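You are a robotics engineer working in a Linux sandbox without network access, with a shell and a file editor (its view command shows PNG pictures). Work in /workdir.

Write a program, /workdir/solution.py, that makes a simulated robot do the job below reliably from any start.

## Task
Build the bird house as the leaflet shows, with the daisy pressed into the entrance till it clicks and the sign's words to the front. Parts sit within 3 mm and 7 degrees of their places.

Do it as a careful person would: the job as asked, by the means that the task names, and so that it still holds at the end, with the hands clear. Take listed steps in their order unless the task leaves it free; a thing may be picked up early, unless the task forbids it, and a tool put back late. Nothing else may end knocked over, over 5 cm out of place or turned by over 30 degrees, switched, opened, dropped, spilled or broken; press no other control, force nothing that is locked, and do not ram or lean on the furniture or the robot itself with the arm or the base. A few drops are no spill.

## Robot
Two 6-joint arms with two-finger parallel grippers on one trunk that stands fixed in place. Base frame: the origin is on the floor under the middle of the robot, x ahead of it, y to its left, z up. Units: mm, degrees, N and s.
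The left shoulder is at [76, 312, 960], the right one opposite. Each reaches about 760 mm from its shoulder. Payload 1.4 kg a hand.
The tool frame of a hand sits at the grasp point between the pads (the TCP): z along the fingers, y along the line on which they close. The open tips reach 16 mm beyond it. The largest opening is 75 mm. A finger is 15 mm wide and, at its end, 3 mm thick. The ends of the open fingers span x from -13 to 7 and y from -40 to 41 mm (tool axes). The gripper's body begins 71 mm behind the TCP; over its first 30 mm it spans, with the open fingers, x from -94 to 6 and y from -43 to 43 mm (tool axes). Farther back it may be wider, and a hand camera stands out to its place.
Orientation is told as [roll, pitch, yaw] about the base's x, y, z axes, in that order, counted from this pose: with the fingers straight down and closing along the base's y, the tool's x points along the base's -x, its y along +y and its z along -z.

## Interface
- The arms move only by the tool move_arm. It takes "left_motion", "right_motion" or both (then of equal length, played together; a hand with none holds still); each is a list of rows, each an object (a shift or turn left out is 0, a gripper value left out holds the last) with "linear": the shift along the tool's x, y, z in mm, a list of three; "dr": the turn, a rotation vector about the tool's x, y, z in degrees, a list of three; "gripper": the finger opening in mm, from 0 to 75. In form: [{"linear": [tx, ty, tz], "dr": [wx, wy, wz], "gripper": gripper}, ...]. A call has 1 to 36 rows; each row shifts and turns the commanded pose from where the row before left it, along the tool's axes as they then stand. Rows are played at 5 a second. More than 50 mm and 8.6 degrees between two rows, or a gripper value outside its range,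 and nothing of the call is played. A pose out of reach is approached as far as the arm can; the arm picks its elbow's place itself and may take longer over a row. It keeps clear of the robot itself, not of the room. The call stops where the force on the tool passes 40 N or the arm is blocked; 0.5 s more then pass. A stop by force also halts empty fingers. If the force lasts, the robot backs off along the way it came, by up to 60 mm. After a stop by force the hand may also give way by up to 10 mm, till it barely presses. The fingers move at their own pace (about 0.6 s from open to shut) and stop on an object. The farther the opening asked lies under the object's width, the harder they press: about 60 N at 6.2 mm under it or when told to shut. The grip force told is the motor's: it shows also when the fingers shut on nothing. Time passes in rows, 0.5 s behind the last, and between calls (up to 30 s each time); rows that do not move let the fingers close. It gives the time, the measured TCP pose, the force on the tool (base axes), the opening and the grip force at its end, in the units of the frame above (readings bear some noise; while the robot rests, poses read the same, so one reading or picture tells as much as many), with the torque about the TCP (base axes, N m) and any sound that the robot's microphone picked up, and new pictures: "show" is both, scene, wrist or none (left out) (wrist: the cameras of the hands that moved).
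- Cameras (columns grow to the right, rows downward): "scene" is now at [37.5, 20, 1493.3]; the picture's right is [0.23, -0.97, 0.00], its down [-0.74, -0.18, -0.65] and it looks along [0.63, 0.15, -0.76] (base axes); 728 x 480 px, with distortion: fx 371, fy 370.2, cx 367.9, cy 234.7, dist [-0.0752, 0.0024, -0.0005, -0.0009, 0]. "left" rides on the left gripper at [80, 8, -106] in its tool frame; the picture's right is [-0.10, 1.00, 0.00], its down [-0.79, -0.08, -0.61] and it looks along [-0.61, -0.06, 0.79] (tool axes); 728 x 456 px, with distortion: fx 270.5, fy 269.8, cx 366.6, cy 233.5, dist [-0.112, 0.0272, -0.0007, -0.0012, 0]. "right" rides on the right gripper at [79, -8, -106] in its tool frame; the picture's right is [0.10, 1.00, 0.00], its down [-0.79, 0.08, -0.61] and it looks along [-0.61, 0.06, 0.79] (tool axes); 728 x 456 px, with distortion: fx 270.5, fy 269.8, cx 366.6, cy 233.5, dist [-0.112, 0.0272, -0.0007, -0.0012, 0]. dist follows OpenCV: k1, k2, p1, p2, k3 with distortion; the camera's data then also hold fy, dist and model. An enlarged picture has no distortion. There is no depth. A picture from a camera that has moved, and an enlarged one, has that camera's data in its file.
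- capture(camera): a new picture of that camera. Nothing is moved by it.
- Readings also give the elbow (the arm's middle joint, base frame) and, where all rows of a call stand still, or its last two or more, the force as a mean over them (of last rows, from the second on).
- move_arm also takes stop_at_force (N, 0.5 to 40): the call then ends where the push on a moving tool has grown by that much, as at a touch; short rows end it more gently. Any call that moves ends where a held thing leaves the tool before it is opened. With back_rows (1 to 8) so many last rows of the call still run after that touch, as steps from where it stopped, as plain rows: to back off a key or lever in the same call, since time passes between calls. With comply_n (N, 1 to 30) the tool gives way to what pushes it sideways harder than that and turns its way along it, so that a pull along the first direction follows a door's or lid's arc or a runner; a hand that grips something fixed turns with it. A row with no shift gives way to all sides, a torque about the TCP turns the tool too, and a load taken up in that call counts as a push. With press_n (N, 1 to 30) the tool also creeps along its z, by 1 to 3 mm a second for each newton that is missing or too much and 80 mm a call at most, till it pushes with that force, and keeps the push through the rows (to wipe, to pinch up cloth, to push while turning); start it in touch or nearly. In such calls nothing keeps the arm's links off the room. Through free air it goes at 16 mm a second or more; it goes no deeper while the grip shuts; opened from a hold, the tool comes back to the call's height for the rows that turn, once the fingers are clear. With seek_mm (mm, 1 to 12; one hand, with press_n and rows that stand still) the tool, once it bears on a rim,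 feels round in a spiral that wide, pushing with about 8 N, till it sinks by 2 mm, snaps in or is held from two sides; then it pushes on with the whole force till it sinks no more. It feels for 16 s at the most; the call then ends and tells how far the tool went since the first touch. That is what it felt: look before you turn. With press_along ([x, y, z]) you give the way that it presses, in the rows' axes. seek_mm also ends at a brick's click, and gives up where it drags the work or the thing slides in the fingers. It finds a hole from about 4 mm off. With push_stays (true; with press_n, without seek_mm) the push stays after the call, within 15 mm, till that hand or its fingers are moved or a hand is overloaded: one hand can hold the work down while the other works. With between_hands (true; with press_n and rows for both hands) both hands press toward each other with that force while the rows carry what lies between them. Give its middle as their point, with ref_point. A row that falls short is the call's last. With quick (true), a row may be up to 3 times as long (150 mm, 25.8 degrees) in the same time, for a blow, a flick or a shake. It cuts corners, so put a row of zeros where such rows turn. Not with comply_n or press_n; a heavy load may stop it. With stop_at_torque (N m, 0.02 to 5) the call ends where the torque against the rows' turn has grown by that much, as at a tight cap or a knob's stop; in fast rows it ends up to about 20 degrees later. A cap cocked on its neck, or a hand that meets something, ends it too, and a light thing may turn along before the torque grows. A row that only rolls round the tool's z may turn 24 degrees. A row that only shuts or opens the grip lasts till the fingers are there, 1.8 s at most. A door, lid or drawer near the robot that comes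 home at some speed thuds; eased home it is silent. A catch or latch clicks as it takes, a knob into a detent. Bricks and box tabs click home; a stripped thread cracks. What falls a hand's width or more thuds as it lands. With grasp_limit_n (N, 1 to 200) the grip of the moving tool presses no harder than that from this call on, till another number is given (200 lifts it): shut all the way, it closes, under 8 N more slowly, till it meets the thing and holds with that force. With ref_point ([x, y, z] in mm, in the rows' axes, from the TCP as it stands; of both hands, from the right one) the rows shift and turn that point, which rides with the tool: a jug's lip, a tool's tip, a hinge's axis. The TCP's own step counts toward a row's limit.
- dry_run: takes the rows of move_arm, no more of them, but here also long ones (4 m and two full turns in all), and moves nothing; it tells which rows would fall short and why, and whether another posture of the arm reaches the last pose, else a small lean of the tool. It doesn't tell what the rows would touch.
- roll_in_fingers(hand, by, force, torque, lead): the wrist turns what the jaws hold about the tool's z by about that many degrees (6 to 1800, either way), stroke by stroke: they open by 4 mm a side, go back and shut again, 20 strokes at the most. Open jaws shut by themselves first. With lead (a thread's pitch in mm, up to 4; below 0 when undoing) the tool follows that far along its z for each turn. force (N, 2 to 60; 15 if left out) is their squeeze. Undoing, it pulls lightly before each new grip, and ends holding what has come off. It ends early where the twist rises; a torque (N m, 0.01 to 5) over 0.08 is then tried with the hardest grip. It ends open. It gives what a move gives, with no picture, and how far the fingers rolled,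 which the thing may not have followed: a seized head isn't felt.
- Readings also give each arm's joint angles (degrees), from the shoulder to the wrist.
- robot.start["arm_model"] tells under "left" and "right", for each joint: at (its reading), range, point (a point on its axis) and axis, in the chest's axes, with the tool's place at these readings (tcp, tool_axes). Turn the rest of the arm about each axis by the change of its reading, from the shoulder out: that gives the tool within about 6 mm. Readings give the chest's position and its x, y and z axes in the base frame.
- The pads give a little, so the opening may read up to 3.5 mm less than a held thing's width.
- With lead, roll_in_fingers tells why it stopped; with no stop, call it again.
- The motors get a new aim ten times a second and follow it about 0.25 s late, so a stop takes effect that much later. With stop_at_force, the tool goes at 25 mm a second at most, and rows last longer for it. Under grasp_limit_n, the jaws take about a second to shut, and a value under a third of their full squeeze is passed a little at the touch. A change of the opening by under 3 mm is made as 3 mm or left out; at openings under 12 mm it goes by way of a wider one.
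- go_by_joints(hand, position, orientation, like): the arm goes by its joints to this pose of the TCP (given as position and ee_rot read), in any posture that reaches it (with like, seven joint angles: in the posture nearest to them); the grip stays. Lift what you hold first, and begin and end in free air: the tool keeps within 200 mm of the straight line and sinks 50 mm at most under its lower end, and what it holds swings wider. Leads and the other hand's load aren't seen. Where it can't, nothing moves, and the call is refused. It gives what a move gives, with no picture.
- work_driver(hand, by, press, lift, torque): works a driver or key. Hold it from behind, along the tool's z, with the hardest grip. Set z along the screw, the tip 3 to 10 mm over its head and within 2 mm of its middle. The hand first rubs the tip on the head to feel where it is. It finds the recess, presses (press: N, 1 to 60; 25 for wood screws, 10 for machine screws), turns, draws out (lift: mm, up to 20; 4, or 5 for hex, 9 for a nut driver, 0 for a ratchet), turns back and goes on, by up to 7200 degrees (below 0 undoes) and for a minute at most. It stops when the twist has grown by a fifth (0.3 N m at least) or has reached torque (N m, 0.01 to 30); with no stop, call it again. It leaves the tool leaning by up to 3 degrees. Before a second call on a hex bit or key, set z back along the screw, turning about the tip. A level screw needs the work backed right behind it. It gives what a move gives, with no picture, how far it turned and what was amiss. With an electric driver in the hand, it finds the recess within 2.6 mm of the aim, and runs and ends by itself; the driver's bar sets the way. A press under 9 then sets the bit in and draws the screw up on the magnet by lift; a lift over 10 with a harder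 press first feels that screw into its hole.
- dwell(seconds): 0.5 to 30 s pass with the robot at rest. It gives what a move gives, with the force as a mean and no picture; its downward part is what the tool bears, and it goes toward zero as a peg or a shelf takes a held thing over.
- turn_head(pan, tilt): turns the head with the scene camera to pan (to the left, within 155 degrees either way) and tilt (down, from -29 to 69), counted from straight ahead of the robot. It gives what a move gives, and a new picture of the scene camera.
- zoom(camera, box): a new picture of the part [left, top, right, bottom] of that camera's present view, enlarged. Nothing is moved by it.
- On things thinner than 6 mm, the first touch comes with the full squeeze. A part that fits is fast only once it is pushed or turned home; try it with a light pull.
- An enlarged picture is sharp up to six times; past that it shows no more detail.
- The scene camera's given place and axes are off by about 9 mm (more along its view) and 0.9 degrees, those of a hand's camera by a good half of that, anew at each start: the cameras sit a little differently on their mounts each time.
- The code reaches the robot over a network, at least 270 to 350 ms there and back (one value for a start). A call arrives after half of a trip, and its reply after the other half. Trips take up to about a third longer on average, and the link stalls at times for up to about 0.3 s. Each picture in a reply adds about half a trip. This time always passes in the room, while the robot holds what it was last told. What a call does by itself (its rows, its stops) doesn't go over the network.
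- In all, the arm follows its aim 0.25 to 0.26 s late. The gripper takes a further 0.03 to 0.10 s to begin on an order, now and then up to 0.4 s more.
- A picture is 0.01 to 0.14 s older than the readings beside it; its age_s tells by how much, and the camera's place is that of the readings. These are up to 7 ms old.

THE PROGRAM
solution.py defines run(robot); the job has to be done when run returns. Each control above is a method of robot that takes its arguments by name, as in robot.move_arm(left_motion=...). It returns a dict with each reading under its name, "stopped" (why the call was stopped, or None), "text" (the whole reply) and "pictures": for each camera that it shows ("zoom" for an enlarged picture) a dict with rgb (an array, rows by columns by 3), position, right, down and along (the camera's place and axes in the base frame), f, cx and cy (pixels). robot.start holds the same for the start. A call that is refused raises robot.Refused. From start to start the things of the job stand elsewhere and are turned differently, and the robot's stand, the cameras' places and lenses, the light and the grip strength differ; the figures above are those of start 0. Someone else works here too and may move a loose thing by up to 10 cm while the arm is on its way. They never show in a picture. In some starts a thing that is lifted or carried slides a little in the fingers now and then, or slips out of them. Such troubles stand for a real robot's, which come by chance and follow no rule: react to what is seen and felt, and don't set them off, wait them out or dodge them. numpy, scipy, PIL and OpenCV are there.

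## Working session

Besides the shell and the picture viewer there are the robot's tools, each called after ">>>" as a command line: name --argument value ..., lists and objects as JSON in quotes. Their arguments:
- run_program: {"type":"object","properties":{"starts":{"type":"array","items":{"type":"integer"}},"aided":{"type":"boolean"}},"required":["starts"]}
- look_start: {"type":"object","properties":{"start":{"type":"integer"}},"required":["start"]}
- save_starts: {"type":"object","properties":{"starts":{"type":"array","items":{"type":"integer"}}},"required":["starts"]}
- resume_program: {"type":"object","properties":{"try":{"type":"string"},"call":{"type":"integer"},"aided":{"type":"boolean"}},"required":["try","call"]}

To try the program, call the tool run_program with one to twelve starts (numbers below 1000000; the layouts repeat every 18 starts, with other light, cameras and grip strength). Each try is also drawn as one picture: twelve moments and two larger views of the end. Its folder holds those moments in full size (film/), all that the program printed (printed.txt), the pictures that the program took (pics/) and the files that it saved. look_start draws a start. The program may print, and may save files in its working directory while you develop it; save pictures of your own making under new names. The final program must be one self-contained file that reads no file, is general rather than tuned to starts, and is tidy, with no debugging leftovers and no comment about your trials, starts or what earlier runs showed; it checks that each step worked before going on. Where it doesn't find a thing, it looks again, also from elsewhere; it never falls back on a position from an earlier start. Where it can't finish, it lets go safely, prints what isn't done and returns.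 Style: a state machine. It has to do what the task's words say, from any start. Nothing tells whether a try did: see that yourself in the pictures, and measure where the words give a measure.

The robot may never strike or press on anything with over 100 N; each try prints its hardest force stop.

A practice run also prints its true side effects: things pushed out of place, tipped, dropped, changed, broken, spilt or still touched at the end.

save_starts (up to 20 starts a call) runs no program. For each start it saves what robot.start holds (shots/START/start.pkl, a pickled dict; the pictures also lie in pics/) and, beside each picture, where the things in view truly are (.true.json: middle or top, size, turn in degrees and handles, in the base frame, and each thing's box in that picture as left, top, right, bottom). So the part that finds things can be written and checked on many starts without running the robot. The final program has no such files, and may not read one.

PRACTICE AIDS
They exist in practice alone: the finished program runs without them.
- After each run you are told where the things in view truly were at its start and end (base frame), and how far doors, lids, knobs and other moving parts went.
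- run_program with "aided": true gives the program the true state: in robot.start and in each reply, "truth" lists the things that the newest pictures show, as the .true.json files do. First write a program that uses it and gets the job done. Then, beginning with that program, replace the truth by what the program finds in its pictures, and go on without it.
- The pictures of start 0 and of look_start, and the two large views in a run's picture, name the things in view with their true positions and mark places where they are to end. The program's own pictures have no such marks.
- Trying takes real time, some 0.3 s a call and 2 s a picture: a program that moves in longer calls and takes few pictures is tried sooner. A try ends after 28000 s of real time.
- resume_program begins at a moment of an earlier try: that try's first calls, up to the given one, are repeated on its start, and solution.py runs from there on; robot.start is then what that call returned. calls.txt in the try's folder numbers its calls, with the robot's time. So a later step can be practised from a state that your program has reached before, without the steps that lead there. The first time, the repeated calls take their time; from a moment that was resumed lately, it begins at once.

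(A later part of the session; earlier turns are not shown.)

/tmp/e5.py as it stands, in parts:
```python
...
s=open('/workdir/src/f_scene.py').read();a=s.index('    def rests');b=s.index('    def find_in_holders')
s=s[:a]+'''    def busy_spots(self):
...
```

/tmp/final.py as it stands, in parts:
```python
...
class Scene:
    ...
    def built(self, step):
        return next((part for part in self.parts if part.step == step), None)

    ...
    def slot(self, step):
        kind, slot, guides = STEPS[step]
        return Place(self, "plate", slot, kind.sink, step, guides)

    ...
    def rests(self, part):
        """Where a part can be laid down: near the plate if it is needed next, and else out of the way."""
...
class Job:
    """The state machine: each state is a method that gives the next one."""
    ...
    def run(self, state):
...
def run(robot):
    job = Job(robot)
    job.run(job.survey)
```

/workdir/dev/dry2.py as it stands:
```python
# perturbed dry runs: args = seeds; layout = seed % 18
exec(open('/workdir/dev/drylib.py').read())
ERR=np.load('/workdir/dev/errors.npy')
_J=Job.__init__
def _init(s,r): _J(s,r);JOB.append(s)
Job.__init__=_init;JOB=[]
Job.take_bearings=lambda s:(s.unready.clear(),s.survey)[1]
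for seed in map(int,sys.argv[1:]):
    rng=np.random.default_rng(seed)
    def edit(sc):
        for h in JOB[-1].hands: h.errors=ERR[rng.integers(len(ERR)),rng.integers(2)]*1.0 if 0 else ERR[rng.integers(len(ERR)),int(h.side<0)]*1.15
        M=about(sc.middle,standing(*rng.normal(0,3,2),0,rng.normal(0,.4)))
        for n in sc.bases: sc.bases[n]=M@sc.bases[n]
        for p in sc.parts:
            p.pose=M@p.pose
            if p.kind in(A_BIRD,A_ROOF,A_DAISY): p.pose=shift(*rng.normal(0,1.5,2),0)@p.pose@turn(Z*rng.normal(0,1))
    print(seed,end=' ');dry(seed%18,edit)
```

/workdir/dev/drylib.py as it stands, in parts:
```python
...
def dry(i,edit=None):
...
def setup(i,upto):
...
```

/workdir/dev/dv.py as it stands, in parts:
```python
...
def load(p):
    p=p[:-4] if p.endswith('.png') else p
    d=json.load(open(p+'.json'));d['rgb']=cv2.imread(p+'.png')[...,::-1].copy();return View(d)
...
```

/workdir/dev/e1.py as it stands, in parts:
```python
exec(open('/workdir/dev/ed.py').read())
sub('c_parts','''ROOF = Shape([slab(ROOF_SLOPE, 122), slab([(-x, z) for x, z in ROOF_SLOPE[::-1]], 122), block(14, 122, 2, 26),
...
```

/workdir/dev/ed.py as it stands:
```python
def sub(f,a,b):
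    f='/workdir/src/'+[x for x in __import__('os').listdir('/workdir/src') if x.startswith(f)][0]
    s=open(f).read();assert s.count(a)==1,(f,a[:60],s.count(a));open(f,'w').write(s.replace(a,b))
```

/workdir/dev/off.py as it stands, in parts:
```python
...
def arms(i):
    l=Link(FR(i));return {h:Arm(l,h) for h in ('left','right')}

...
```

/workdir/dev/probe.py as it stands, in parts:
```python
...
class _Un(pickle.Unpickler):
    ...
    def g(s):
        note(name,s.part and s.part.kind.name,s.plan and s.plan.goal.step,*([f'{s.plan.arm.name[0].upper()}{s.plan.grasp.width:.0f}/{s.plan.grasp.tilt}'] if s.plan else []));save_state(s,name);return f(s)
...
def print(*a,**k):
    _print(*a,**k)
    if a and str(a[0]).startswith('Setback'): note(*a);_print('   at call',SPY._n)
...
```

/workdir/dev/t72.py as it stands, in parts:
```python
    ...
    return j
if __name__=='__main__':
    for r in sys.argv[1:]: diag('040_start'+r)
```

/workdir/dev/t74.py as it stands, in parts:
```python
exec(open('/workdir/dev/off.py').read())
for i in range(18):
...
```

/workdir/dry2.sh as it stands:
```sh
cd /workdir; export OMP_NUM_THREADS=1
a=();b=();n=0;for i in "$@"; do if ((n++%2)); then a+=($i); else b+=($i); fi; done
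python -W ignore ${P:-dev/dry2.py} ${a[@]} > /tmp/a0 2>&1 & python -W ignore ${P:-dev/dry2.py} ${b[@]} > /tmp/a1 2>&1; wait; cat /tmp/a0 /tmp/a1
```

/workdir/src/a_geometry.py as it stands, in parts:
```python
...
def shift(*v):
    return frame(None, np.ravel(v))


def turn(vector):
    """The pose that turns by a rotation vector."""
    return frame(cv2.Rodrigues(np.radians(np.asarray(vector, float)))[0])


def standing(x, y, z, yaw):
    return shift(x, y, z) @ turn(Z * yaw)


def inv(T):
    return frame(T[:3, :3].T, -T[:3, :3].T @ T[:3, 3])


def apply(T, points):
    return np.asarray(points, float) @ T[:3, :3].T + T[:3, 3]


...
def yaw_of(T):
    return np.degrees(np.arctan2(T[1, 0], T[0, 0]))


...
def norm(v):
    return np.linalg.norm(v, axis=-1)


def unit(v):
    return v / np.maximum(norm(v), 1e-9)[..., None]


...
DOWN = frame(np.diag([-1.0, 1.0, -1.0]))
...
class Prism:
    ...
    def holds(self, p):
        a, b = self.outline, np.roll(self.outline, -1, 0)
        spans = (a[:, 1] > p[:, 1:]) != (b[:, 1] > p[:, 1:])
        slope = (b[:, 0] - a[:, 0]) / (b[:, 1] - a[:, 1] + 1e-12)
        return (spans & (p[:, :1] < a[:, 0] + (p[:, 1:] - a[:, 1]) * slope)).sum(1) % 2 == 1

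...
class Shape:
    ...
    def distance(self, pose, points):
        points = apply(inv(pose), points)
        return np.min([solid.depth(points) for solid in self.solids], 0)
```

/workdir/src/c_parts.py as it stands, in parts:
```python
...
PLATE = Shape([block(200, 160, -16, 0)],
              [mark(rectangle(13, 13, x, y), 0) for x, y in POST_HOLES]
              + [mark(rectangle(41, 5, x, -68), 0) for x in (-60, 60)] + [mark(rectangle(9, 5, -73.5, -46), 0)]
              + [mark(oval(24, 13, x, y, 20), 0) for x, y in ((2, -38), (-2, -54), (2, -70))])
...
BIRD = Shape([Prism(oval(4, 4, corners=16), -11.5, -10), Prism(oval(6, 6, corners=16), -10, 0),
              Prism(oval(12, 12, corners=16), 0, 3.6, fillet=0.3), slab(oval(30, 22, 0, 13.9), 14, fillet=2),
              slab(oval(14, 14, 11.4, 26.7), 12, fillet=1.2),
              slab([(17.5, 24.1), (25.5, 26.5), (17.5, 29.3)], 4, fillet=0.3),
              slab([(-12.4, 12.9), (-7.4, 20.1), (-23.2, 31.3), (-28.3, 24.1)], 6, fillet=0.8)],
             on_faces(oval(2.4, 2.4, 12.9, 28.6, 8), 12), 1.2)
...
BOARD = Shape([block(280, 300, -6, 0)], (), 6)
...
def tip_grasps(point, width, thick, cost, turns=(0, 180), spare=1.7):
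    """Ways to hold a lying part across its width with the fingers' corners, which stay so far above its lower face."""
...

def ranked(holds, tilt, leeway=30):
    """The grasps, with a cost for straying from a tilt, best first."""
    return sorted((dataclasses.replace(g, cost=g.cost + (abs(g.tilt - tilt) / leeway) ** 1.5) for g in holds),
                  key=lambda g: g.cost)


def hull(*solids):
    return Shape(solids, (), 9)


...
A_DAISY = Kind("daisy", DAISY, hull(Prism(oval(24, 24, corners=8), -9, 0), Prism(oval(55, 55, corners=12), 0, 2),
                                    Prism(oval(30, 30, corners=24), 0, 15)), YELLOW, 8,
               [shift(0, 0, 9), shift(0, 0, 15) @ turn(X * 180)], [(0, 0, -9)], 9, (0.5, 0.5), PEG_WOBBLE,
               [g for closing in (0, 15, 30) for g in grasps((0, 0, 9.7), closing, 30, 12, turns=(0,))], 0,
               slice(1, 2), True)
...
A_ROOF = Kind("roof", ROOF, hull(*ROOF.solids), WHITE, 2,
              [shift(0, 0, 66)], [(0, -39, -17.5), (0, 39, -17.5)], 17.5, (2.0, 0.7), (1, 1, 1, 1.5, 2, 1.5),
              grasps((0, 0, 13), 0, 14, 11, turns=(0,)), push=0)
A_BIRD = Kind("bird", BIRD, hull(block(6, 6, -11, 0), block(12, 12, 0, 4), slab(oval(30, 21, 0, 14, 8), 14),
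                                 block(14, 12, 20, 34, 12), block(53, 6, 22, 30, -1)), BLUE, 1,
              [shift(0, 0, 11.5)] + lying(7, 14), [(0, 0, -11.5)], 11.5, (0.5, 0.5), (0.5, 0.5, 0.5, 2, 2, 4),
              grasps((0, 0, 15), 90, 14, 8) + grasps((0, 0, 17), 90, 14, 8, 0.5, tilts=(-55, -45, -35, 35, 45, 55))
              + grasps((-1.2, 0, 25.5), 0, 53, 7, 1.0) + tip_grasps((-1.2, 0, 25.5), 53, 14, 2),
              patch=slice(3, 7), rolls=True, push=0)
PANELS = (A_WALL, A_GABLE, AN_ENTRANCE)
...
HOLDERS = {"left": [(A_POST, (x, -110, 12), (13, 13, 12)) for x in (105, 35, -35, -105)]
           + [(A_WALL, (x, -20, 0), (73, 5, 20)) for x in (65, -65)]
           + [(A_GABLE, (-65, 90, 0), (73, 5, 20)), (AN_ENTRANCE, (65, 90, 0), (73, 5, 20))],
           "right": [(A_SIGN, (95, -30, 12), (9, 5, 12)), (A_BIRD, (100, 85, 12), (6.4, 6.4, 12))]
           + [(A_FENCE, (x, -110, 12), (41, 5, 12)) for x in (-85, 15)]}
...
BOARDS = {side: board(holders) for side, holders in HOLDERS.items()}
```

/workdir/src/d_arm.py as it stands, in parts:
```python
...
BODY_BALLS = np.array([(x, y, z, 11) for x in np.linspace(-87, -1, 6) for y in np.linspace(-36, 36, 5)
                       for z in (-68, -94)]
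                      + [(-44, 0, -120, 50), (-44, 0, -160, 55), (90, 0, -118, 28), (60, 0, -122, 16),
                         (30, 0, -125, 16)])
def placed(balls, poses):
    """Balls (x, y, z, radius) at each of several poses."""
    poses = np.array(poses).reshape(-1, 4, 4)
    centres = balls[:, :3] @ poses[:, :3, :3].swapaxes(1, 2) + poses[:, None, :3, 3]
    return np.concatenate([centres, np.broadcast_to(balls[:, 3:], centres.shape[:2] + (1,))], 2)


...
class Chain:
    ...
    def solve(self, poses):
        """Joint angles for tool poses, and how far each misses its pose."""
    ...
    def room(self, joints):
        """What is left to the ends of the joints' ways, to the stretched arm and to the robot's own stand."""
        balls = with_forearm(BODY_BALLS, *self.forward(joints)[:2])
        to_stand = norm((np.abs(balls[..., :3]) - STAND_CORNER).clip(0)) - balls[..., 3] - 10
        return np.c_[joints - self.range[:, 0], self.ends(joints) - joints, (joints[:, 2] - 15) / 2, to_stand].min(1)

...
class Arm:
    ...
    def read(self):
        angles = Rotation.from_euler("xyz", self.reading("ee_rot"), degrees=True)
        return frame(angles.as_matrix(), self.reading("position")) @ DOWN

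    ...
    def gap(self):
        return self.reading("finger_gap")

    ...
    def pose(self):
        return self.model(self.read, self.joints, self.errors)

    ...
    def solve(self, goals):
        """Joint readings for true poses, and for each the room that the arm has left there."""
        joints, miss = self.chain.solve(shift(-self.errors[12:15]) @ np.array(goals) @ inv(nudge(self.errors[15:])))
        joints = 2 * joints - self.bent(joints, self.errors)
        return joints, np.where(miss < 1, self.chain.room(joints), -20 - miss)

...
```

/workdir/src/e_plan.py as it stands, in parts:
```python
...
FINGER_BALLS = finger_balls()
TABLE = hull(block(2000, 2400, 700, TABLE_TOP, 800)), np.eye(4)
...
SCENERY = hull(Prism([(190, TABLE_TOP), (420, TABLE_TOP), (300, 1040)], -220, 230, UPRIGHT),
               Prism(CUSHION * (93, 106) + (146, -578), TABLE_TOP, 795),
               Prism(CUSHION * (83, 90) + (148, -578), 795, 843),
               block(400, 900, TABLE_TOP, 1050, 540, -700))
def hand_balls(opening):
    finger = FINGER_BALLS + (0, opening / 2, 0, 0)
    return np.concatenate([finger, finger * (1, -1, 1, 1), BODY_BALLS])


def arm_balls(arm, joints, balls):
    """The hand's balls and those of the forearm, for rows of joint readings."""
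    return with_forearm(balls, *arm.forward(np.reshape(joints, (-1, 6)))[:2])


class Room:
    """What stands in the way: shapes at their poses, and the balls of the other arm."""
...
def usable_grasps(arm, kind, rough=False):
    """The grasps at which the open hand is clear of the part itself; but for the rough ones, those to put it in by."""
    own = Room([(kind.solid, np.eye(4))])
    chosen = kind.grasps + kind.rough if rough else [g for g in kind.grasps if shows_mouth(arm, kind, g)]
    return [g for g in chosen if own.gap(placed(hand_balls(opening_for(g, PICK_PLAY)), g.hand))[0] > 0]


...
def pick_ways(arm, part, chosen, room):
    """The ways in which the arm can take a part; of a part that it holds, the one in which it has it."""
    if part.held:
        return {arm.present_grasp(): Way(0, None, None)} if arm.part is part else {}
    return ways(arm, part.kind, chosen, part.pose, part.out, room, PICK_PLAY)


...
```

```bash
cd /workdir; cat > dev/dry3.py <<'P'
# dry runs on synthesized layouts: args = seeds
exec(open('/workdir/dev/drylib.py').read())
PATIENCE=12
ERR=np.load('/workdir/dev/errors.npy')
_J=Job.__init__
def _init(s,r): _J(s,r);JOB.append(s)
Job.__init__=_init;JOB=[]
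Job.take_bearings=lambda s:(s.unready.clear(),s.survey)[1]
def synth(seed):
    rng=np.random.default_rng(seed);U=rng.uniform
    o=np.array([rng.choice([340,390,440,490,540]),rng.choice([-50,0,50,100])])
    while True:
        BL=standing(o[0]+U(-17,17),o[1]+297+U(-23,23),756,-90+U(-6,6));BR=standing(o[0]+7+U(-19,19),o[1]-286+U(-17,17),756,-90+U(-6,6))
        P=standing(o[0]+(U(-22,28) if U()<.85 else U(-60,70)),o[1]+U(-27,27),766,rng.choice([-90,-90,0,90,180])+U(-20,20))
        if min(BOARD.distance(B,apply(P,PLATE.points)).min() for B in (BL,BR))>2: break
    parts=[(k,B@shift(p)) for side,B in (('left',BL),('right',BR)) for k,p,_ in HOLDERS[side] if k is not A_BIRD]
    mid=(BL[:3,3]+BR[:3,3])/2
    def put(kind,gen,clear):
        things=[(k.solid,q) for k,q in parts]+[(hull(h),BR) for h in BOARDS['right'].solids[1:]]+[(SCENERY,shift(*mid[:2],0)),(PLATE,P)]
        for _ in range(500):
            T=gen();pts=apply(T,kind.solid.points);low=pts[pts[:,2]<pts[:,2].min()+1.5]
            ins=BOARD.solids[0].holds(apply(inv(BR),low)[:,:2])
            if not ins.any():
                T=shift(0,0,-6)@T;pts=pts-Z*6
                if BOARD.distance(BR,pts).min()<.5: continue
            elif not ins.all(): continue
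            if Room(things).gap(np.c_[pts,np.zeros(len(pts))][None])[0]>clear and all(kind.solid.distance(T,apply(q,s.points)).min()>clear for s,q in things[:-2]): parts.append((kind,T));return T
        raise RuntimeError
    if U()<.85: parts.append((A_ROOF,BR@shift(-45,80,66)))
    else: put(A_ROOF,lambda:BR@standing(-45+U(-35,35),80+U(-30,30),66,U(0,180)),3)
    if U()<.2: parts.append((A_BIRD,BR@shift(100,85,12)))
    else:
        rest=A_BIRD.rests[0 if U()<.7 else rng.integers(1,3)]
        put(A_BIRD,lambda:BR@standing(U(70,135),U(35,190),0,U(0,360))@rest,5)
    far=U()<.3
    put(A_DAISY,lambda:BR@standing(*((U(80,135),U(-148,-70)) if far else (U(-130,30),U(-60,-15))),9,U(0,360)),5)
    return P,BL,BR,parts,o
def tell(seed):
    P,BL,BR,parts,o=synth(seed);t=f'o={o[0]},{o[1]} P{yaw_of(P):.0f}'
    for k,M in parts[-3:]:
        R=inv(BR)@M;m=apply(R,k.shape.middle);t+=f' {k.name[0]}({m[0]:.0f},{m[1]:.0f},{yaw_of(R):.0f},{R[2,2]:.0f})'
    return t
def go(seed):
    global layout
    rng=np.random.default_rng(seed+10**6);layout=lambda i:synth(seed)[:4]
    def edit(sc):
        for h in JOB[-1].hands: h.errors=ERR[rng.integers(len(ERR)),int(h.side<0)]*1.1
    print(seed,tell(seed),end=' | ');dry(seed%18,edit)
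if __name__=='__main__':
    for seed in map(int,sys.argv[1:]): go(seed)
P
time P=dev/dry3.py bash dry2.sh 1 2 3 4 | cut -c1-420
```

```text
2 o=540,0 P-104 r(-45,80,-0,1) b(112,186,-114,1) d(-100,-44,-176,1) | 2 39s calls=258 rows=2284 built=14 pos:L20/30 pos:L20/30(turn>457,30,-90) pos:L20/30 pos:L20/20 pos:L20/30 sid:L71/40 sid:L71/40 pla:L71/40 ent:L71/30 dai:R30/-10 ent:L4/70 sig:R48/50 fen:R64/40 fen:R64/40 roo:R14/40 bir:R14/50 The bird house is built.
4 o=490,100 P-91 r(-45,80,-0,1) b(92,183,-26,0) d(113,-93,-21,1) | 4 65s calls=275 rows=2446 built=14 pos:L20/20 pos:L20/30(turn>430,86,-91) pos:L20/30 pos:L20/20 pos:L20/30 sid:L71/35 sid:L71/30 pla:L71/30 ent:L71/30 dai:R30/-20 ent:L4/70 sig:R48/50 fen:L64/40 fen:R64/35 roo:R14/40 bir:R53/130 bir:R53/90 The bird house is built.
1 o=440,50 P-178 r(-45,80,0,1) b(101,55,145,1) d(94,-89,101,1) | 1 53s calls=278 rows=2405 built=14 pos:L20/30 pos:L20/30(turn>430,30,-90) pos:L20/40 pos:L20/20 pos:L20/20 sid:L71/45 sid:L71/40 pla:L71/40 ent:L71/40 dai:R30/-20 ent:L4/70 sig:R48/50 fen:R64/35 fen:R64/35 roo:R14/40 bir:R14/30 bir:R53/40 The bird house is built.
3 o=540,-50 P1 r(-45,80,-0,1) b(123,40,-105,0) d(-115,-30,-25,1) | 3 55s calls=244 rows=2227 built=13 pos:R20/40 pos:R20/30(turn>446,-11,-90) pos:L20/40 pos:L20/20 pos:L20/30 sid:L71/45 sid:L71/45 pla:L71/40 ent:L71/40 dai:R30/-20 ent:L4/70 sig:R48/50 fen:R64/40 fen:R64/35 roo:R14/30 Setback: the bird cannot be brought to its place. Setback: the bird cannot be brought to its place. Setback: the bird cannot be brought
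real	1m48.688s
user	3m31.140s
sys	0m0.249s
```

```bash
cd /workdir; cat > dev/dry4.py <<'P'
# partial dry runs on synthesized layouts: first step, last step, seeds
exec(open('/workdir/dev/dry3.py').read().split("if __name__")[0])
import os
PATIENCE=int(os.environ.get('PAT',7))
def prepare(seed,first):
    global layout
    rng=np.random.default_rng(seed+10**6);layout=lambda i:synth(seed)[:4]
    job=setup(seed%18,first)
    job.scene.bases['plate']=job.scene.bases['plate']@standing(*rng.uniform(-6,6,2),0,rng.uniform(-3,3))
    for h in job.hands: h.errors=ERR[rng.integers(len(ERR)),int(h.side<0)]*1.1
    return job
def part_run(seed,first,last):
    global OUT
    job=prepare(seed,first);OUT.clear();t=time.time();sc=job.scene
    ch=job.choose
    def choose():
        if sc.built(last): return None
        if sum('cannot' in o for o in OUT): return None
        return ch()
    job.choose=choose
    globals()['print']=lambda *a,**k:OUT.append(str(a[0])) if isinstance(a[0],str) and a[0].endswith('.') else None
    try: job.run(job.survey)
    except Exception: OUT.append(traceback.format_exc(limit=-3))
    del globals()['print']
    print(seed,'OK' if sc.built(last) else 'FAIL',tell(seed),f'{time.time()-t:.0f}s',' '.join(OUT),flush=True)
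if __name__=='__main__':
    a,b=map(int,os.environ['ST'].split(','))
    for seed in map(int,sys.argv[1:]): part_run(seed,a,b)
P
(ST=12,13 P=dev/dry4.py timeout 560 bash dry2.sh $(seq 1 70) ) > /tmp/o1 2>&1; cat /tmp/a0 /tmp/a1 | sort -n | cut -c1-200 | awk '/FAIL|Setback|NOWAY/ || NF>14'; cat /tmp/a0 /tmp/a1 | wc -l
```

```text
3 FAIL o=540,-50 P1 r(-45,80,-0,1) b(123,40,-105,0) d(-115,-30,-25,1) 5s roo:R14/30 Setback: the bird cannot be brought to its place.
10 FAIL o=490,100 P-96 r(-45,80,-0,1) b(117,188,-69,0) d(-3,-39,-94,1) 6s roo:R14/40 Setback: the bird cannot be brought to its place.
13 FAIL o=540,100 P-167 r(-45,80,0,1) b(123,184,-166,0) d(29,-59,-144,1) 5s roo:R14/50 Setback: the bird cannot be brought to its place.
24 FAIL o=390,0 P-94 r(-30,72,10,1) b(80,176,-67,0) d(-77,-55,35,1) 7s roo:R14/40 Setback: the bird cannot be brought to its place.
26 FAIL o=540,0 P174 r(-44,62,46,1) b(89,129,92,0) d(-67,-57,-135,1) 7s roo:R14/40 Setback: the bird cannot be brought to its place.
29 FAIL o=540,-50 P-85 r(-21,75,5,1) b(119,189,-141,0) d(-93,-48,137,1) 6s roo:R14/30 Setback: the bird cannot be brought to its place.
41 FAIL o=490,100 P-166 r(-45,80,0,1) b(132,178,21,1) d(-105,-48,-150,1) 7s roo:R14/40 Setback: the bird cannot be brought to its place.
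67 FAIL o=490,0 P-20 r(-45,80,-0,1) b(83,123,-71,0) d(85,-105,118,1) 6s roo:R14/30 Setback: the bird cannot be brought to its place.
70
```

```bash
cd /workdir; cat > dev/t75.py <<'P'
exec(open('/workdir/dev/dry4.py').read().split("if __name__")[0])
def diag(seed):
    j=prepare(seed,13);sc=j.scene;part=sc.parts[13];kind=part.kind;goal=sc.slot(13);room=j.hands[0].room(part)
    h=j.hands[1];d=apply(part.pose,kind.shape.middle)-h.shoulder
    print(seed,tell(seed),'at',apply(part.pose,kind.shape.middle).round(),'reach',norm(d[:2]).round(),'heading',np.degrees(np.arctan2(d[1],d[0])).round(),'x',part.pose[:3,0].round(1),'z',part.pose[:3,2].round(1))
    T=lambda p:sorted({(round(g.width),g.tilt) for g in p})
    u=usable_grasps(h,kind,True);p=pick_ways(h,part,u,room)
    print('   usable',len(u),'picks',T(p),'table only',T(pick_ways(h,part,u,Room([TABLE]))),'free',len(pick_ways(h,part,u,Room([]))))
for s in sys.argv[1:]: diag(int(s))
P
python -W ignore dev/t75.py 3 10 13 24 26 29 41 67 | cut -c1-330; sed -n 1,140p src/d_arm.py
```

```text
# ---------------------------------------------------------------- arms

JOINTS = [0, 1, 3, 4, 5, 6]
STIFFNESS = np.array([80, 80, 80, 15, 10, 10])  # N m per radian
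FINEST = 5.0  # pixels per mm, beyond which no picture is enlarged
STAND_CORNER = np.array([142, 423, 894])
BODY_BALLS = np.array([(x, y, z, 11) for x in np.linspace(-87, -1, 6) for y in np.linspace(-36, 36, 5)
                       for z in (-68, -94)]
                      + [(-44, 0, -120, 50), (-44, 0, -160, 55), (90, 0, -118, 28), (60, 0, -122, 16),
                         (30, 0, -125, 16)])


def placed(balls, poses):
    """Balls (x, y, z, radius) at each of several poses."""
    poses = np.array(poses).reshape(-1, 4, 4)
    centres = balls[:, :3] @ poses[:, :3, :3].swapaxes(1, 2) + poses[:, None, :3, 3]
    return np.concatenate([centres, np.broadcast_to(balls[:, 3:], centres.shape[:2] + (1,))], 2)


def with_forearm(balls, tools, points):
    """A hand's balls and those of its forearm, for tool poses and the joints' points that go with them."""
    share = np.linspace(0, 1, 5)[:, None]
    forearm = points[:, 2:3] * (1 - share) + points[:, 3:4] * share
    return np.concatenate([placed(balls, tools), np.concatenate([forearm, np.full((len(tools), 5, 1), 52)], 2)], 1)


class Chain:
    """The joints of one arm."""

    def __init__(self, model, chest):
        self.rest = np.array(model["at"])[JOINTS]
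        self.range = np.array(model["range"])[JOINTS]
        self.points = np.array(model["point"])[JOINTS] + chest
        self.axes = unit(np.array(model["axis"])[JOINTS])
        self.tool = frame(Rotation.from_matrix(np.array(model["tool_axes"]).T).as_matrix(), model["tcp"] + chest)
        self.skews = np.array([np.cross(np.eye(3), axis) for axis in self.axes])
        self.squares = self.skews @ self.skews

    def forward(self, joints):
        """Tool poses, and the joints' points and axes, for rows of joint angles."""
        angles = np.radians(joints - self.rest)[..., None, None]
        turns = np.eye(3) + np.sin(angles) * self.skews + (1 - np.cos(angles)) * self.squares
        links = np.tile(np.eye(4), (len(joints), 6, 1, 1))
        links[..., :3, :3] = turns
        links[..., :3, 3] = self.points - np.einsum("njab,jb->nja", turns, self.points)
        for k in range(1, 6):
            links[:, k] = links[:, k - 1] @ links[:, k]
        points = np.einsum("njab,jb->nja", links[..., :3, :3], self.points) + links[..., :3, 3]
        return links[:, 5] @ self.tool, points, np.einsum("njab,jb->nja", links[..., :3, :3], self.axes)

    def solve(self, poses):
        """Joint angles for tool poses, and how far each misses its pose."""
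        poses = np.array(poses).reshape(-1, 4, 4)
        side = self.axes[0, 2]
        away = poses[:, :3, 3] - self.points[0]
        heading = np.degrees(np.arctan2(away[:, 1], away[:, 0]))
        twist = wrap(np.degrees(np.arctan2(-poses[:, 0, 1], poses[:, 1, 1])) - heading)
        joints = np.tile([0.0, 50.0, 75.0, 35.0, 90.0, 0.0], (len(poses), 1))
        joints[:, 0], joints[:, 5] = side * heading, -side * twist
        for _ in range(16):
            tools, points, axes = self.forward(joints)
            miss = np.c_[poses[:, :3, 3] - tools[:, :3, 3],
                         200 * Rotation.from_matrix(poses[:, :3, :3] @ tools[:, :3, :3].swapaxes(1, 2)).as_rotvec()]
            if norm(miss).max() < 0.05:
                break
            slopes = np.concatenate([np.cross(axes, tools[:, None, :3, 3] - points), 200 * axes], 2)
            step = np.degrees(np.linalg.solve(slopes @ slopes.swapaxes(1, 2) + 40 * np.eye(6),
                                              slopes @ miss[..., None]))[..., 0]
            joints += step * np.minimum(1, 25 / (np.abs(step).max(1, keepdims=True) + 1e-9))
        return joints, norm(miss)

    def ends(self, joints):
        """The upper ends of the joints' ways; the wrist's comes earlier the farther the upper arm leans out."""
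        return self.range[:, 1] - joints[..., 1:2].clip(0) * (0, 0, 0, 0.19, 0, 0)

    def room(self, joints):
        """What is left to the ends of the joints' ways, to the stretched arm and to the robot's own stand."""
        balls = with_forearm(BODY_BALLS, *self.forward(joints)[:2])
        to_stand = norm((np.abs(balls[..., :3]) - STAND_CORNER).clip(0)) - balls[..., 3] - 10
        return np.c_[joints - self.range[:, 0], self.ends(joints) - joints, (joints[:, 2] - 15) / 2, to_stand].min(1)

    def raised(self, joints, lift, fold):
        """A higher posture, and with fold one that is nearer to the shoulder."""
        joints = joints + (0, -lift - fold, fold, lift, 0, 0)
        return joints.clip(self.range[:, 0] + 5, self.ends(joints) - 5)


SIDEWAYS = frame(np.array([Y, Z, X]).T)
FINGER_FACE = np.array([(0.6, 14.7), (2.55, 14.7), (7.7, -12.7), (22.15, -46.5), (0.6, -46.5)])
FINGER_MARKS = {side: Shape([], [mark(FINGER_FACE * (side, 1), 6.0, SIDEWAYS)], 1.0) for side in (-1, 1)}
FINGER_PROFILE = np.array([(-0.7, 17), (3.5, 17), (9, -12), (24.5, -47), (26, -62), (1, -62)])
FINGER_BLADE = np.array([(7, 17), (-7, 17), (-52, -33), (-88, -55), (-88, -62), (7, -62)])
FINGERS = {side: Shape([Prism(FINGER_PROFILE * (side, 1), -6, 7, SIDEWAYS), slab(FINGER_BLADE, 4, 1.5 * side)], (), 50)
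           for side in (-1, 1)}
PALM = Shape([block(102, 90, -90, -59, -43)], (), 50)


def finger_rim(points):
    return (points[:, 2] > -45) & ((np.abs(points[:, 1]) > 1) | (points[:, 2] > 14.6))


class Arm:
    """One arm with its hand and camera. It learns where the hand truly is from what that camera sees.

    The unknowns are six joint offsets, six joint gains, a shift of the shoulder and a shift and turn of the tool.
    """

    SPREAD = np.r_[1.3, 1, 1, 3, 3, 3, [0.5] * 6, 12, 12, 4, [2.5] * 3, [0.4] * 3]
    NOISE = np.r_[[0.9] * 3, [0.18] * 3]

    def __init__(self, link, name):
        start = link.robot.start
        self.link, self.name, self.side = link, name, 1 if name == "left" else -1
        self.chain = Chain(start["arm_model"][name], np.array(start["chest position"]))
        self.shoulder = self.chain.points[0]
        self.lens = View(start["pictures"][name])
        self.mount = inv(self.read) @ self.lens.pose
        self.errors, self.covariance = np.zeros(len(self.SPREAD)), np.diag(self.SPREAD ** 2)
        self.aim = self.read

    def reading(self, key):
        return self.link.latest[f"{self.name}_{key}"]

    @property
    def read(self):
        angles = Rotation.from_euler("xyz", self.reading("ee_rot"), degrees=True)
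        return frame(angles.as_matrix(), self.reading("position")) @ DOWN

    @property
    def joints(self):
        return np.array(self.reading("joint angles"))[JOINTS]

    @property
    def gap(self):
        return self.reading("finger_gap")

    @property
    def force(self):Traceback (most recent call last):
  File "/workdir/dev/t75.py", line 1, in <module>
    exec(open('/workdir/dev/dry4.py').read().split("if __name__")[0])
    ~~~~^^^^^^^^^^^^^^^^^^^^^^^^^^^^^^^^^^^^^^^^^^^^^^^^^^^^^^^^^^^^^
  File "<string>", line 2
    exec(open('/workdir/dev/dry3.py').read().split("
                                                   ^
SyntaxError: unterminated string literal (detected at line 2)
```

```bash
cd /workdir; sed -i '1s/split("if __name__")/split("\\nif __name__")/' dev/t75.py; sed -i '2s/split("if __name__")/split("\\nif __name__")/' dev/dry4.py; python -W ignore dev/t75.py 3 10 13 24 26 29 41 67 2>&1| cut -c1-330; grep -n "def tool_pose" -A8 src/a_geometry.py; grep -n "def sees" -A8 src/d_arm.py
```

```text
3 o=540,-50 P1 r(-45,80,-0,1) b(123,40,-105,0) d(-115,-30,-25,1) at [ 571. -462.  763.] reach 536.0 heading -18.0 x [-1.   0.3  0. ] z [0.3 1.  0. ]
   usable 156 picks [] table only [] free 4
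10 o=490,100 P-96 r(-45,80,-0,1) b(117,188,-69,0) d(-3,-39,-94,1) at [ 690. -307.  757.] reach 630.0 heading -1.0 x [-0.9 -0.4  0. ] z [ 0.4 -0.9  0. ]
   usable 156 picks [] table only [] free 8
13 o=540,100 P-167 r(-45,80,0,1) b(123,184,-166,0) d(29,-59,-144,1) at [ 718. -289.  757.] reach 658.0 heading 1.0 x [-0.3  1.   0. ] z [1.  0.3 0. ]
   usable 156 picks [] table only [] free 4
24 o=390,0 P-94 r(-30,72,10,1) b(80,176,-67,0) d(-77,-55,35,1) at [ 581. -350.  757.] reach 523.0 heading -5.0 x [-0.9 -0.5  0. ] z [ 0.5 -0.9  0. ]
   usable 156 picks [] table only [(53, -130), (53, -120), (53, -110), (53, 110), (53, 120), (53, 130)] free 12
26 o=540,0 P174 r(-44,62,46,1) b(89,129,92,0) d(-67,-57,-135,1) at [ 690. -369.  763.] reach 634.0 heading -6.0 x [1.  0.1 0. ] z [-0.1  1.   0. ]
   usable 156 picks [] table only [] free 9
29 o=540,-50 P-85 r(-21,75,5,1) b(119,189,-141,0) d(-93,-48,137,1) at [ 719. -475.  757.] reach 682.0 heading -15.0 x [-0.6  0.8  0. ] z [-0.8 -0.6  0. ]
   usable 156 picks [] table only [] free 19
41 o=490,100 P-166 r(-45,80,0,1) b(132,178,21,1) d(-105,-48,-150,1) at [ 689. -323.  773.] reach 629.0 heading -2.0 x [ 0.4 -0.9  0. ] z [0. 0. 1.]
   usable 156 picks [] table only [(53, 40), (53, 50)] free 14
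67 o=490,0 P-20 r(-45,80,-0,1) b(83,123,-71,0) d(85,-105,118,1) at [ 620. -377.  763.] reach 566.0 heading -8.0 x [-1.  -0.3  0. ] z [-0.3  1.   0. ]
   usable 156 picks [] table only [(53, -60), (53, -50), (53, -40), (53, 50), (53, 60), (53, 70), (53, 80)] free 23
103:def tool_pose(place, yaw=0.0, tilt=0.0):
104-    """The fingers point down, tilted about their closing line toward the heading yaw."""
105-    return standing(*place, yaw) @ turn(-Y * tilt) @ DOWN
106-
107-
108-# ---------------------------------------------------------------- shapes
109-
110-def rectangle(w, h, x=0.0, y=0.0):
111-    return np.array([(-1, -1), (1, -1), (1, 1), (-1, 1)]) * (w / 2, h / 2) + (x, y)
202:    def sees(self, pose, points):
203-        """Which points lie in the camera's view while the hand is at a pose."""
204-        return self.lens.inside(self.lens.pixels(apply(inv(pose @ self.mount), points)), 14)
205-
206-    def picture(self, points=None, margin=12):
207-        """A picture, placed in the tool's frame; enlarged so that it holds the points (in that frame) if given."""
208-        if points is None:
209-            view = self.link.capture(self.name)
210-        else:
```

```bash
cd /workdir; (ST=8,12 P=dev/dry4.py timeout 570 bash dry2.sh $(seq 1 60) ) > /tmp/o1 2>&1; cat /tmp/a0 /tmp/a1 | sort -n | cut -c1-260 | awk '/FAIL|Setback|NOWAY/ || NF>14'; cat /tmp/a0 /tmp/a1 | wc -l
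```

```text
11 OK o=340,-50 P-180 r(-45,80,0,1) b(123,139,-176,1) d(-42,-16,74,1) 24s dai:R30/-20 ent:L4/70 sig:R6/10 fen:R5/30 fen:L64/40 fen:R5/30 roo:R14/30
14 OK o=340,100 P163 r(-45,80,0,1) b(134,81,167,1) d(-42,-41,-119,1) 42s dai:R30/-10 ent:L4/70 sig:L6/50 fen:L5/10 fen:R64/40 fen:R5/20 fen:L5/10 roo:L14/40
23 OK o=340,50 P84 r(-45,80,0,1) b(96,120,-114,1) d(-11,-59,-124,1) 38s dai:R30/-10 ent:L4/70 sig:R6/20 fen:L5/10 fen:L64/40 fen:R5/20 fen:L5/10 roo:R14/40
24 OK o=390,0 P-94 r(-30,72,10,1) b(80,176,-67,0) d(-77,-55,35,1) 32s dai:R30/-20 ent:L4/70 sig:R48/50 fen:R5/30 fen:R64/40 fen:R5/30 roo:R14/40
25 OK o=440,-50 P-73 r(-45,80,0,1) b(105,129,-76,1) d(103,-119,50,1) 48s dai:R30/-20 ent:L4/70 sig:R48/50 fen:R5/30 fen:L64/40 fen:R5/40 roo:R14/30
27 OK o=340,50 P-103 r(-38,57,160,1) b(72,166,80,1) d(106,-125,-159,1) 57s dai:R30/-10 ent:L4/70 sig:R6/20 fen:L5/10 fen:R64/40 fen:R5/20 fen:L5/10 roo:R14/40
34 OK o=340,-50 P-83 r(-45,80,-0,1) b(99,85,-0,1) d(30,-19,42,1) 28s dai:R30/-20 ent:L4/70 sig:R6/10 fen:R5/30 fen:L64/40 fen:R5/30 roo:R14/30
35 OK o=340,0 P77 r(-55,50,8,1) b(99,85,0,1) d(-38,-55,-116,1) 59s dai:R30/0 dai:R30/-20 ent:L4/70 sig:R6/0 sig:R6/20 fen:R5/30 fen:R64/40 fen:R5/30 roo:R14/30
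36 OK o=390,-50 P86 r(-45,80,-0,1) b(113,38,166,1) d(-86,-42,153,1) 25s dai:R30/-20 ent:L4/70 sig:R48/50 fen:R5/30 fen:L64/40 fen:R5/30 roo:R14/30
38 OK o=390,0 P73 r(-45,80,-0,1) b(86,164,-172,1) d(-28,-51,48,1) 22s dai:R30/-20 ent:L4/70 sig:R48/50 fen:R5/30 fen:R64/40 fen:R5/30 roo:R14/40
38
```

```bash
cd /workdir; cat > dev/t76.py <<'P'
exec(open('/workdir/dev/dry4.py').read().split("\nif __name__")[0])
j=prepare(3,13);h=j.hands[1];h.errors*=0
print('shoulder',h.shoulder)
T=Room([TABLE])
for yaw,name in ((0,'cam under'),(180,'cam top'),(90,'sideways'),(45,'45'),(135,'135')):
    out=[]
    for tilt in range(20,76,5):
        R=turn(-Y*tilt)@turn(Z*yaw)@DOWN
        tips=apply(R,[(x,y,16) for x in (-6,6) for y in (-1,1)])
        P=[shift(h.shoulder[0]+r,h.shoulder[1]-30,752-tips[:,2].min())@R for r in range(400,800,5)]
        q,slack=h.solve(P);ok=np.flatnonzero(slack>3)
        if len(ok):
            k=ok[-1];gap=T.gap(arm_balls(h,q[k],BODY_BALLS))[0];gf=T.gap(placed(hand_balls(0)[:len(FINGER_BALLS)*2],P[k]))[0]
            out.append(f'{tilt}:{400+5*k+tips[:,0].mean():.0f}/{gap:.0f}/{gf:.0f}')
    print(name,' '.join(out))
P
python -W ignore dev/t76.py; sed -n 140,200p src/d_arm.py; sed -n 206,312p src/d_arm.py
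```

```text
shoulder [  60.  -300.1  919. ]
cam under 20:575/36/1 25:597/36/1 30:618/36/1 35:644/36/1 40:660/23/1 45:681/9/1 50:702/-4/1 55:718/-18/1 60:729/-32/1 65:745/-45/1 70:750/-47/1 75:760/-34/1
cam top 
sideways 20:620/36/0 25:642/36/0 30:663/36/0 35:679/36/0 40:695/33/0 45:711/26/-0 50:727/18/-0 55:738/11/-0 60:749/3/-0 65:755/-5/-0 70:760/-13/-0 75:760/-21/-5
45 20:590/36/1 25:612/36/1 30:633/36/0 35:654/36/0 40:675/36/0 45:691/27/0 50:707/15/0 55:723/3/0 60:739/-10/0 65:750/-23/0 70:755/-35/0 75:760/-48/-0
135 
    def force(self):
        return np.array(self.reading("force"))

    @property
    def pose(self):
        return self.model(self.read, self.joints, self.errors)

    @property
    def lag(self):
        """Where the aim lies, seen from the hand."""
        return inv(self.read) @ self.aim

    def bent(self, joints, errors):
        return joints + errors[:6] + errors[6:12] * (joints - (0, 40, 70, 50, 90, 0)) / 50

    def model(self, read, joints, errors):
        plain, true = self.chain.forward(np.array([joints, self.bent(joints, errors)]))[0]
        return shift(errors[12:15]) @ true @ inv(plain) @ read @ nudge(errors[15:])

    def forward(self, joints):
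        """True tool poses, and the joints' points and axes, for rows of joint readings."""
        tools, points, axes = self.chain.forward(self.bent(joints, self.errors))
        return shift(self.errors[12:15]) @ tools @ nudge(self.errors[15:]), points + self.errors[12:15], axes

    def solve(self, goals):
        """Joint readings for true poses, and for each the room that the arm has left there."""
        joints, miss = self.chain.solve(shift(-self.errors[12:15]) @ np.array(goals) @ inv(nudge(self.errors[15:])))
        joints = 2 * joints - self.bent(joints, self.errors)
        return joints, np.where(miss < 1, self.chain.room(joints), -20 - miss)

    def reads_for(self, goals):
        """The readings at which the hand is truly at the goals."""
        joints = self.solve(goals)[0]
        return [read @ inv(self.model(read, q, self.errors)) @ goal
                for goal, q, read in zip(goals, joints, self.chain.forward(joints)[0])]

    def strain(self, force):
        """The lead of the aim at which the soft joints exert a force and no twist."""
        joints = self.joints
        tools, points, axes = self.forward(joints[None])
        levers = (tools[0, :3, 3] - points[0]) / 1000
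        bend = np.degrees(np.cross(axes[0], levers) @ force / STIFFNESS)
        here, there = self.chain.forward(np.array([joints, joints + bend]))[0]
        return inv(here) @ there

    def learn(self, pose, doubt):
        """Takes in that the hand has been seen at this pose; the doubt scales the noise of that sighting."""
        read, joints = self.read, self.joints
        for _ in range(2):
            guess = self.model(read, joints, self.errors)
            slopes = np.array([offset(guess, self.model(read, joints, self.errors + step)) / 0.1
                               for step in np.eye(len(self.errors)) * 0.1]).T
            spread = slopes @ self.covariance @ slopes.T + np.diag(2 * (doubt * self.NOISE) ** 2)
            gain = self.covariance @ slopes.T @ np.linalg.inv(spread)
            self.errors = self.errors + gain @ offset(guess, pose)
            self.covariance = self.covariance - gain @ slopes @ self.covariance
        self.covariance += np.diag((0.02 * self.SPREAD) ** 2)

    def cover(self, pose):
        """What of the hand, at a pose, may hide things from a camera."""
        return [(FINGERS[s], pose @ shift(0, s * self.gap / 2, 0)) for s in (-1, 1)] + [(PALM, pose)]
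    def picture(self, points=None, margin=12):
        """A picture, placed in the tool's frame; enlarged so that it holds the points (in that frame) if given."""
        if points is None:
            view = self.link.capture(self.name)
        else:
            view = self.link.enlarge(self.name, self.lens, apply(inv(self.mount), points), margin)
        view.pose = self.mount
        return view

    def calibrate(self):
        """Finds where the camera sits on the hand, from the outline of the fingers at two openings."""
        items, given = [], self.mount
        for opening in (20, 75):
            self.grip(opening)
            view = self.picture([(6, y, z) for y in (-45, 45) for z in (16, -30)])
            items += [(view, FINGER_MARKS[s], lambda v, at=shift(0, s * self.gap / 2, 0):
                       given @ inv(nudge(v)) @ inv(given) @ at, (), finger_rim) for s in (-1, 1)]
        fit = Fit(items, [5, 5, 8, 0.4, 0.4, 0.4])
        fit.search(grid((11, 0.6), (11, 0.6), (18, 1.5), None, None, None), 2.4).refine((12, 8, 5, 3, 2, 2))
        if fit.support > 0.5:
            self.mount = given @ nudge(fit.value)
        return fit.support > 0.5

    def rows(self, reads, speed):
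        """Rows that take the aim through poses, starting and ending gently."""
        poses = [self.aim] + list(reads)
        lengths = [max(norm(d[:3]) / speed, norm(d[3:]) / min(7.5, speed / 3.5), 1e-6)
                   for d in map(offset, poses[:-1], poses[1:])]
        counts = np.maximum(1, np.ceil(lengths)).astype(int)
        steps = []
        for k, count in enumerate(counts):
            marks = list(np.arange(1, count + 1) / count)
            if k == 0 and lengths[k] > 0.9:
                marks.insert(0, 0.35 / count)
            if k == len(counts) - 1 and lengths[k] > 0.9:
                marks.insert(-1, 1 - 0.3 / count)
            steps += [between(poses[k], poses[k + 1], share) for share in marks]
        return steps

    def motion(self, steps):
        return [{"linear": d[:3].tolist(), "dr": d[3:].tolist()} for d in map(offset, [self.aim] + steps, steps)]

    def play(self, steps, opening=None, **options):
        """Takes the aim through these poses, one to a row where it can. Tells whether nothing stopped it."""
        steps = [between(a, b, (k + 1) / count) for a, b in zip([self.aim] + steps, steps)
                 for count in [1 + int(max(norm(offset(a, b).reshape(2, 3)) / (48, 8.3)))] for k in range(count)]
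        for first in range(0, len(steps), 36):
            part = steps[first:first + 36]
            rows = self.motion(part)
            if opening is not None:
                rows[0]["gripper"] = float(opening)
            reply = self.link.call("move_arm", **{f"{self.name}_motion": rows}, **options)
            cut = reply["stopped"] is not None or "out of reach" in reply["text"]
            self.aim = self.read if cut else part[-1]
            if cut:
                return False
        return True

    def grip(self, opening, **options):
        self.play([self.aim], opening, **options)

    def go(self, *goals, speed=30, lag=np.eye(4), **options):
        """Moves through true poses, allowing for a lag."""
        return self.play(self.rows([read @ lag for read in self.reads_for(goals)], speed), **options)

    def settle(self, goal, within=1.0):
        """Corrects the aim until the hand is at the goal, but does not force it there. Gives what it misses by."""
        wanted, first = self.reads_for([goal])[0], self.aim
        for _ in range(5):
            miss = offset(self.read, wanted)
            aim = self.aim @ nudge(miss * (1.0 if norm(miss[:3]) > 3 else 0.75))
            if norm(miss.reshape(2, 3)).max() < within or norm((aim - first)[:3, 3]) > 9:
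                break
            self.play(self.rows([aim], 10))
        return norm((self.read - wanted)[:3, 3])


class Link:
    """The line to the robot; it keeps the latest readings."""

    def __init__(self, robot):
        self.robot, self.latest = robot, dict(robot.start)

    def call(self, control, **arguments):
        try:
            reply = getattr(self.robot, control)(**arguments)
        except self.robot.Refused as refusal:
            raise Trouble(f"the robot refused a call ({refusal})") from refusal
        if "left_position" in reply:
            self.latest = reply
        return reply

    def capture(self, camera):
        return View(self.call("capture", camera=camera)["pictures"][camera])

    def enlarge(self, camera, lens, points, margin):
        """An enlarged picture that holds the points, which are given in the camera's axes."""
        pixels = lens.pixels(points)
        size = np.array([lens.width, lens.height])
        low, high = (pixels.min(0) - margin).clip(0, size), (pixels.max(0) + margin).clip(0, size)
        finest = lens.focal[0] / max(np.median(points[:, 2]), 100) / FINEST
        half = size * max(((high - low) / size).max(), 1 / 6, finest) / 2
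        if half[0] > 0.42 * size[0]:
            return self.capture(camera)
        middle = ((low + high) / 2).clip(half, size - half)
        box = [int(round(v)) for v in (*(middle - half), *(middle + half))]
        return View(self.call("zoom", camera=camera, box=box)["pictures"]["zoom"])
```

```bash
cd /workdir; cat dev/ed.py; python - <<'P'
exec(open('/workdir/dev/ed.py').read())
sub('c_parts','''def ranked(holds''','''def grasps_across(spans, thick):
    """Ways to hold a lying part between pairs of points (x, z) of its outline."""
    found = []
    for a, b in spans:
        (x, z), (wide, high) = np.add(a, b) / 2, np.subtract(b, a)
        span = shift(x, 0, z) @ turn(Y * np.degrees(np.arctan2(-high, wide)))
        found += [dataclasses.replace(grasp, hand=span @ grasp.hand)
                  for grasp in tip_grasps((0, 0, 0), np.hypot(wide, high), thick, 5)]
    return found


def ranked(holds''')
sub('c_parts','''              patch=slice(3, 7), rolls=True, push=0)''','''              patch=slice(3, 7), rolls=True, push=0,
              rough=grasps_across([((0, -12), (13.4, 33.4)), ((0.5, -12), (-23.2, 31.3)), ((-12.8, 8.2), (17, 31)),
                                   ((13.3, 8.8), (-26.5, 27))], 14))''')
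P
cat > dev/t77.py <<'P'
exec(open('/workdir/dev/off.py').read())
# width between the fingers for each span, over lateral errors
edges=np.concatenate([s.edges() for s in BIRD.solids]);pts=np.concatenate([np.linspace(e[0],e[1],12) for e in edges])
seen=set()
for g in A_BIRD.rough+[g for g in A_BIRD.grasps if g.low]:
    key=(round(g.width),g.tilt)
    if abs(g.tilt) not in (50,90,130) or key in seen: continue
    seen.add(key);out=[]
    for dx in (-2.5,0,2.5):
        side=unit(np.cross(g.hand[:3,1],Y));H=shift(side*dx)@g.hand;p=apply(inv(H),pts)
        m=(p[:,2]<16)&(p[:,0]<6)&(p[:,0]>np.interp(p[:,2],(-33,16),(-52,-6)))
        a,b=p[m][p[m,1].argmax()],p[m][p[m,1].argmin()]
        out.append(f'{a[1]-b[1]:.1f}(off {norm((a-b)[[0,2]]):.0f})')
    print(key,*out)
print({round(g.width) for g in usable_grasps(list(arms(0).values())[1],A_BIRD,True)},len(usable_grasps(list(arms(0).values())[1],A_BIRD,True)))
P
python dev/t77.py
```

```text
def sub(f,a,b):
    f='/workdir/src/'+[x for x in __import__('os').listdir('/workdir/src') if x.startswith(f)][0]
    s=open(f).read();assert s.count(a)==1,(f,a[:60],s.count(a));open(f,'w').write(s.replace(a,b))
(47, -130) 47.4(off 6) 47.4(off 6) 47.4(off 6)
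(47, -90) 47.4(off 6) 47.4(off 6) 47.4(off 6)
(47, -50) 47.4(off 6) 47.4(off 6) 47.4(off 6)
(47, 130) 47.4(off 6) 47.4(off 6) 47.4(off 6)
(47, 90) 47.4(off 6) 47.4(off 6) 47.4(off 6)
(47, 50) 47.4(off 6) 47.4(off 6) 47.4(off 6)
(49, -130) 49.6(off 3) 49.6(off 3) 49.6(off 3)
(49, -90) 49.6(off 3) 49.6(off 3) 49.6(off 3)
(49, -50) 49.6(off 3) 49.6(off 3) 49.6(off 3)
(49, 130) 49.6(off 3) 49.6(off 3) 49.6(off 3)
(49, 90) 49.6(off 3) 49.6(off 3) 49.6(off 3)
(49, 50) 49.6(off 3) 49.6(off 3) 49.6(off 3)
(38, -130) 44.9(off 14) 44.9(off 14) 44.9(off 14)
(38, -90) 41.5(off 10) 41.5(off 10) 41.5(off 10)
(38, -50) 41.5(off 10) 41.1(off 9) 39.4(off 7)
(38, 130) 41.5(off 10) 39.8(off 8) 38.1(off 6)
(38, 90) 41.1(off 12) 39.4(off 20) 38.3(off 19)
(38, 50) 44.2(off 31) 43.8(off 30) 42.1(off 28)
(44, -130) 47.9(off 25) 47.9(off 25) 47.9(off 25)
(44, -90) 44.3(off 6) 44.3(off 6) 44.3(off 6)
(44, -50) 44.3(off 6) 44.3(off 6) 44.3(off 6)
(44, 130) 44.3(off 6) 44.3(off 6) 44.3(off 11)
(44, 90) 44.3(off 11) 44.3(off 11) 44.3(off 11)
(44, 50) 44.3(off 11) 44.3(off 11) 44.3(off 11)
(53, 50) 53.8(off 3) 53.8(off 3) 53.8(off 6)
(53, 90) 53.8(off 3) 53.8(off 3) 53.8(off 3)
(53, -50) 53.8(off 3) 53.8(off 3) 53.8(off 3)
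(53, 130) 53.8(off 3) 53.8(off 3) 53.8(off 6)
(53, -90) 53.8(off 3) 53.8(off 3) 53.8(off 3)
(53, -130) 53.8(off 3) 53.8(off 3) 53.8(off 3)
{38, 44, 14, 47, 49, 53} 322
```

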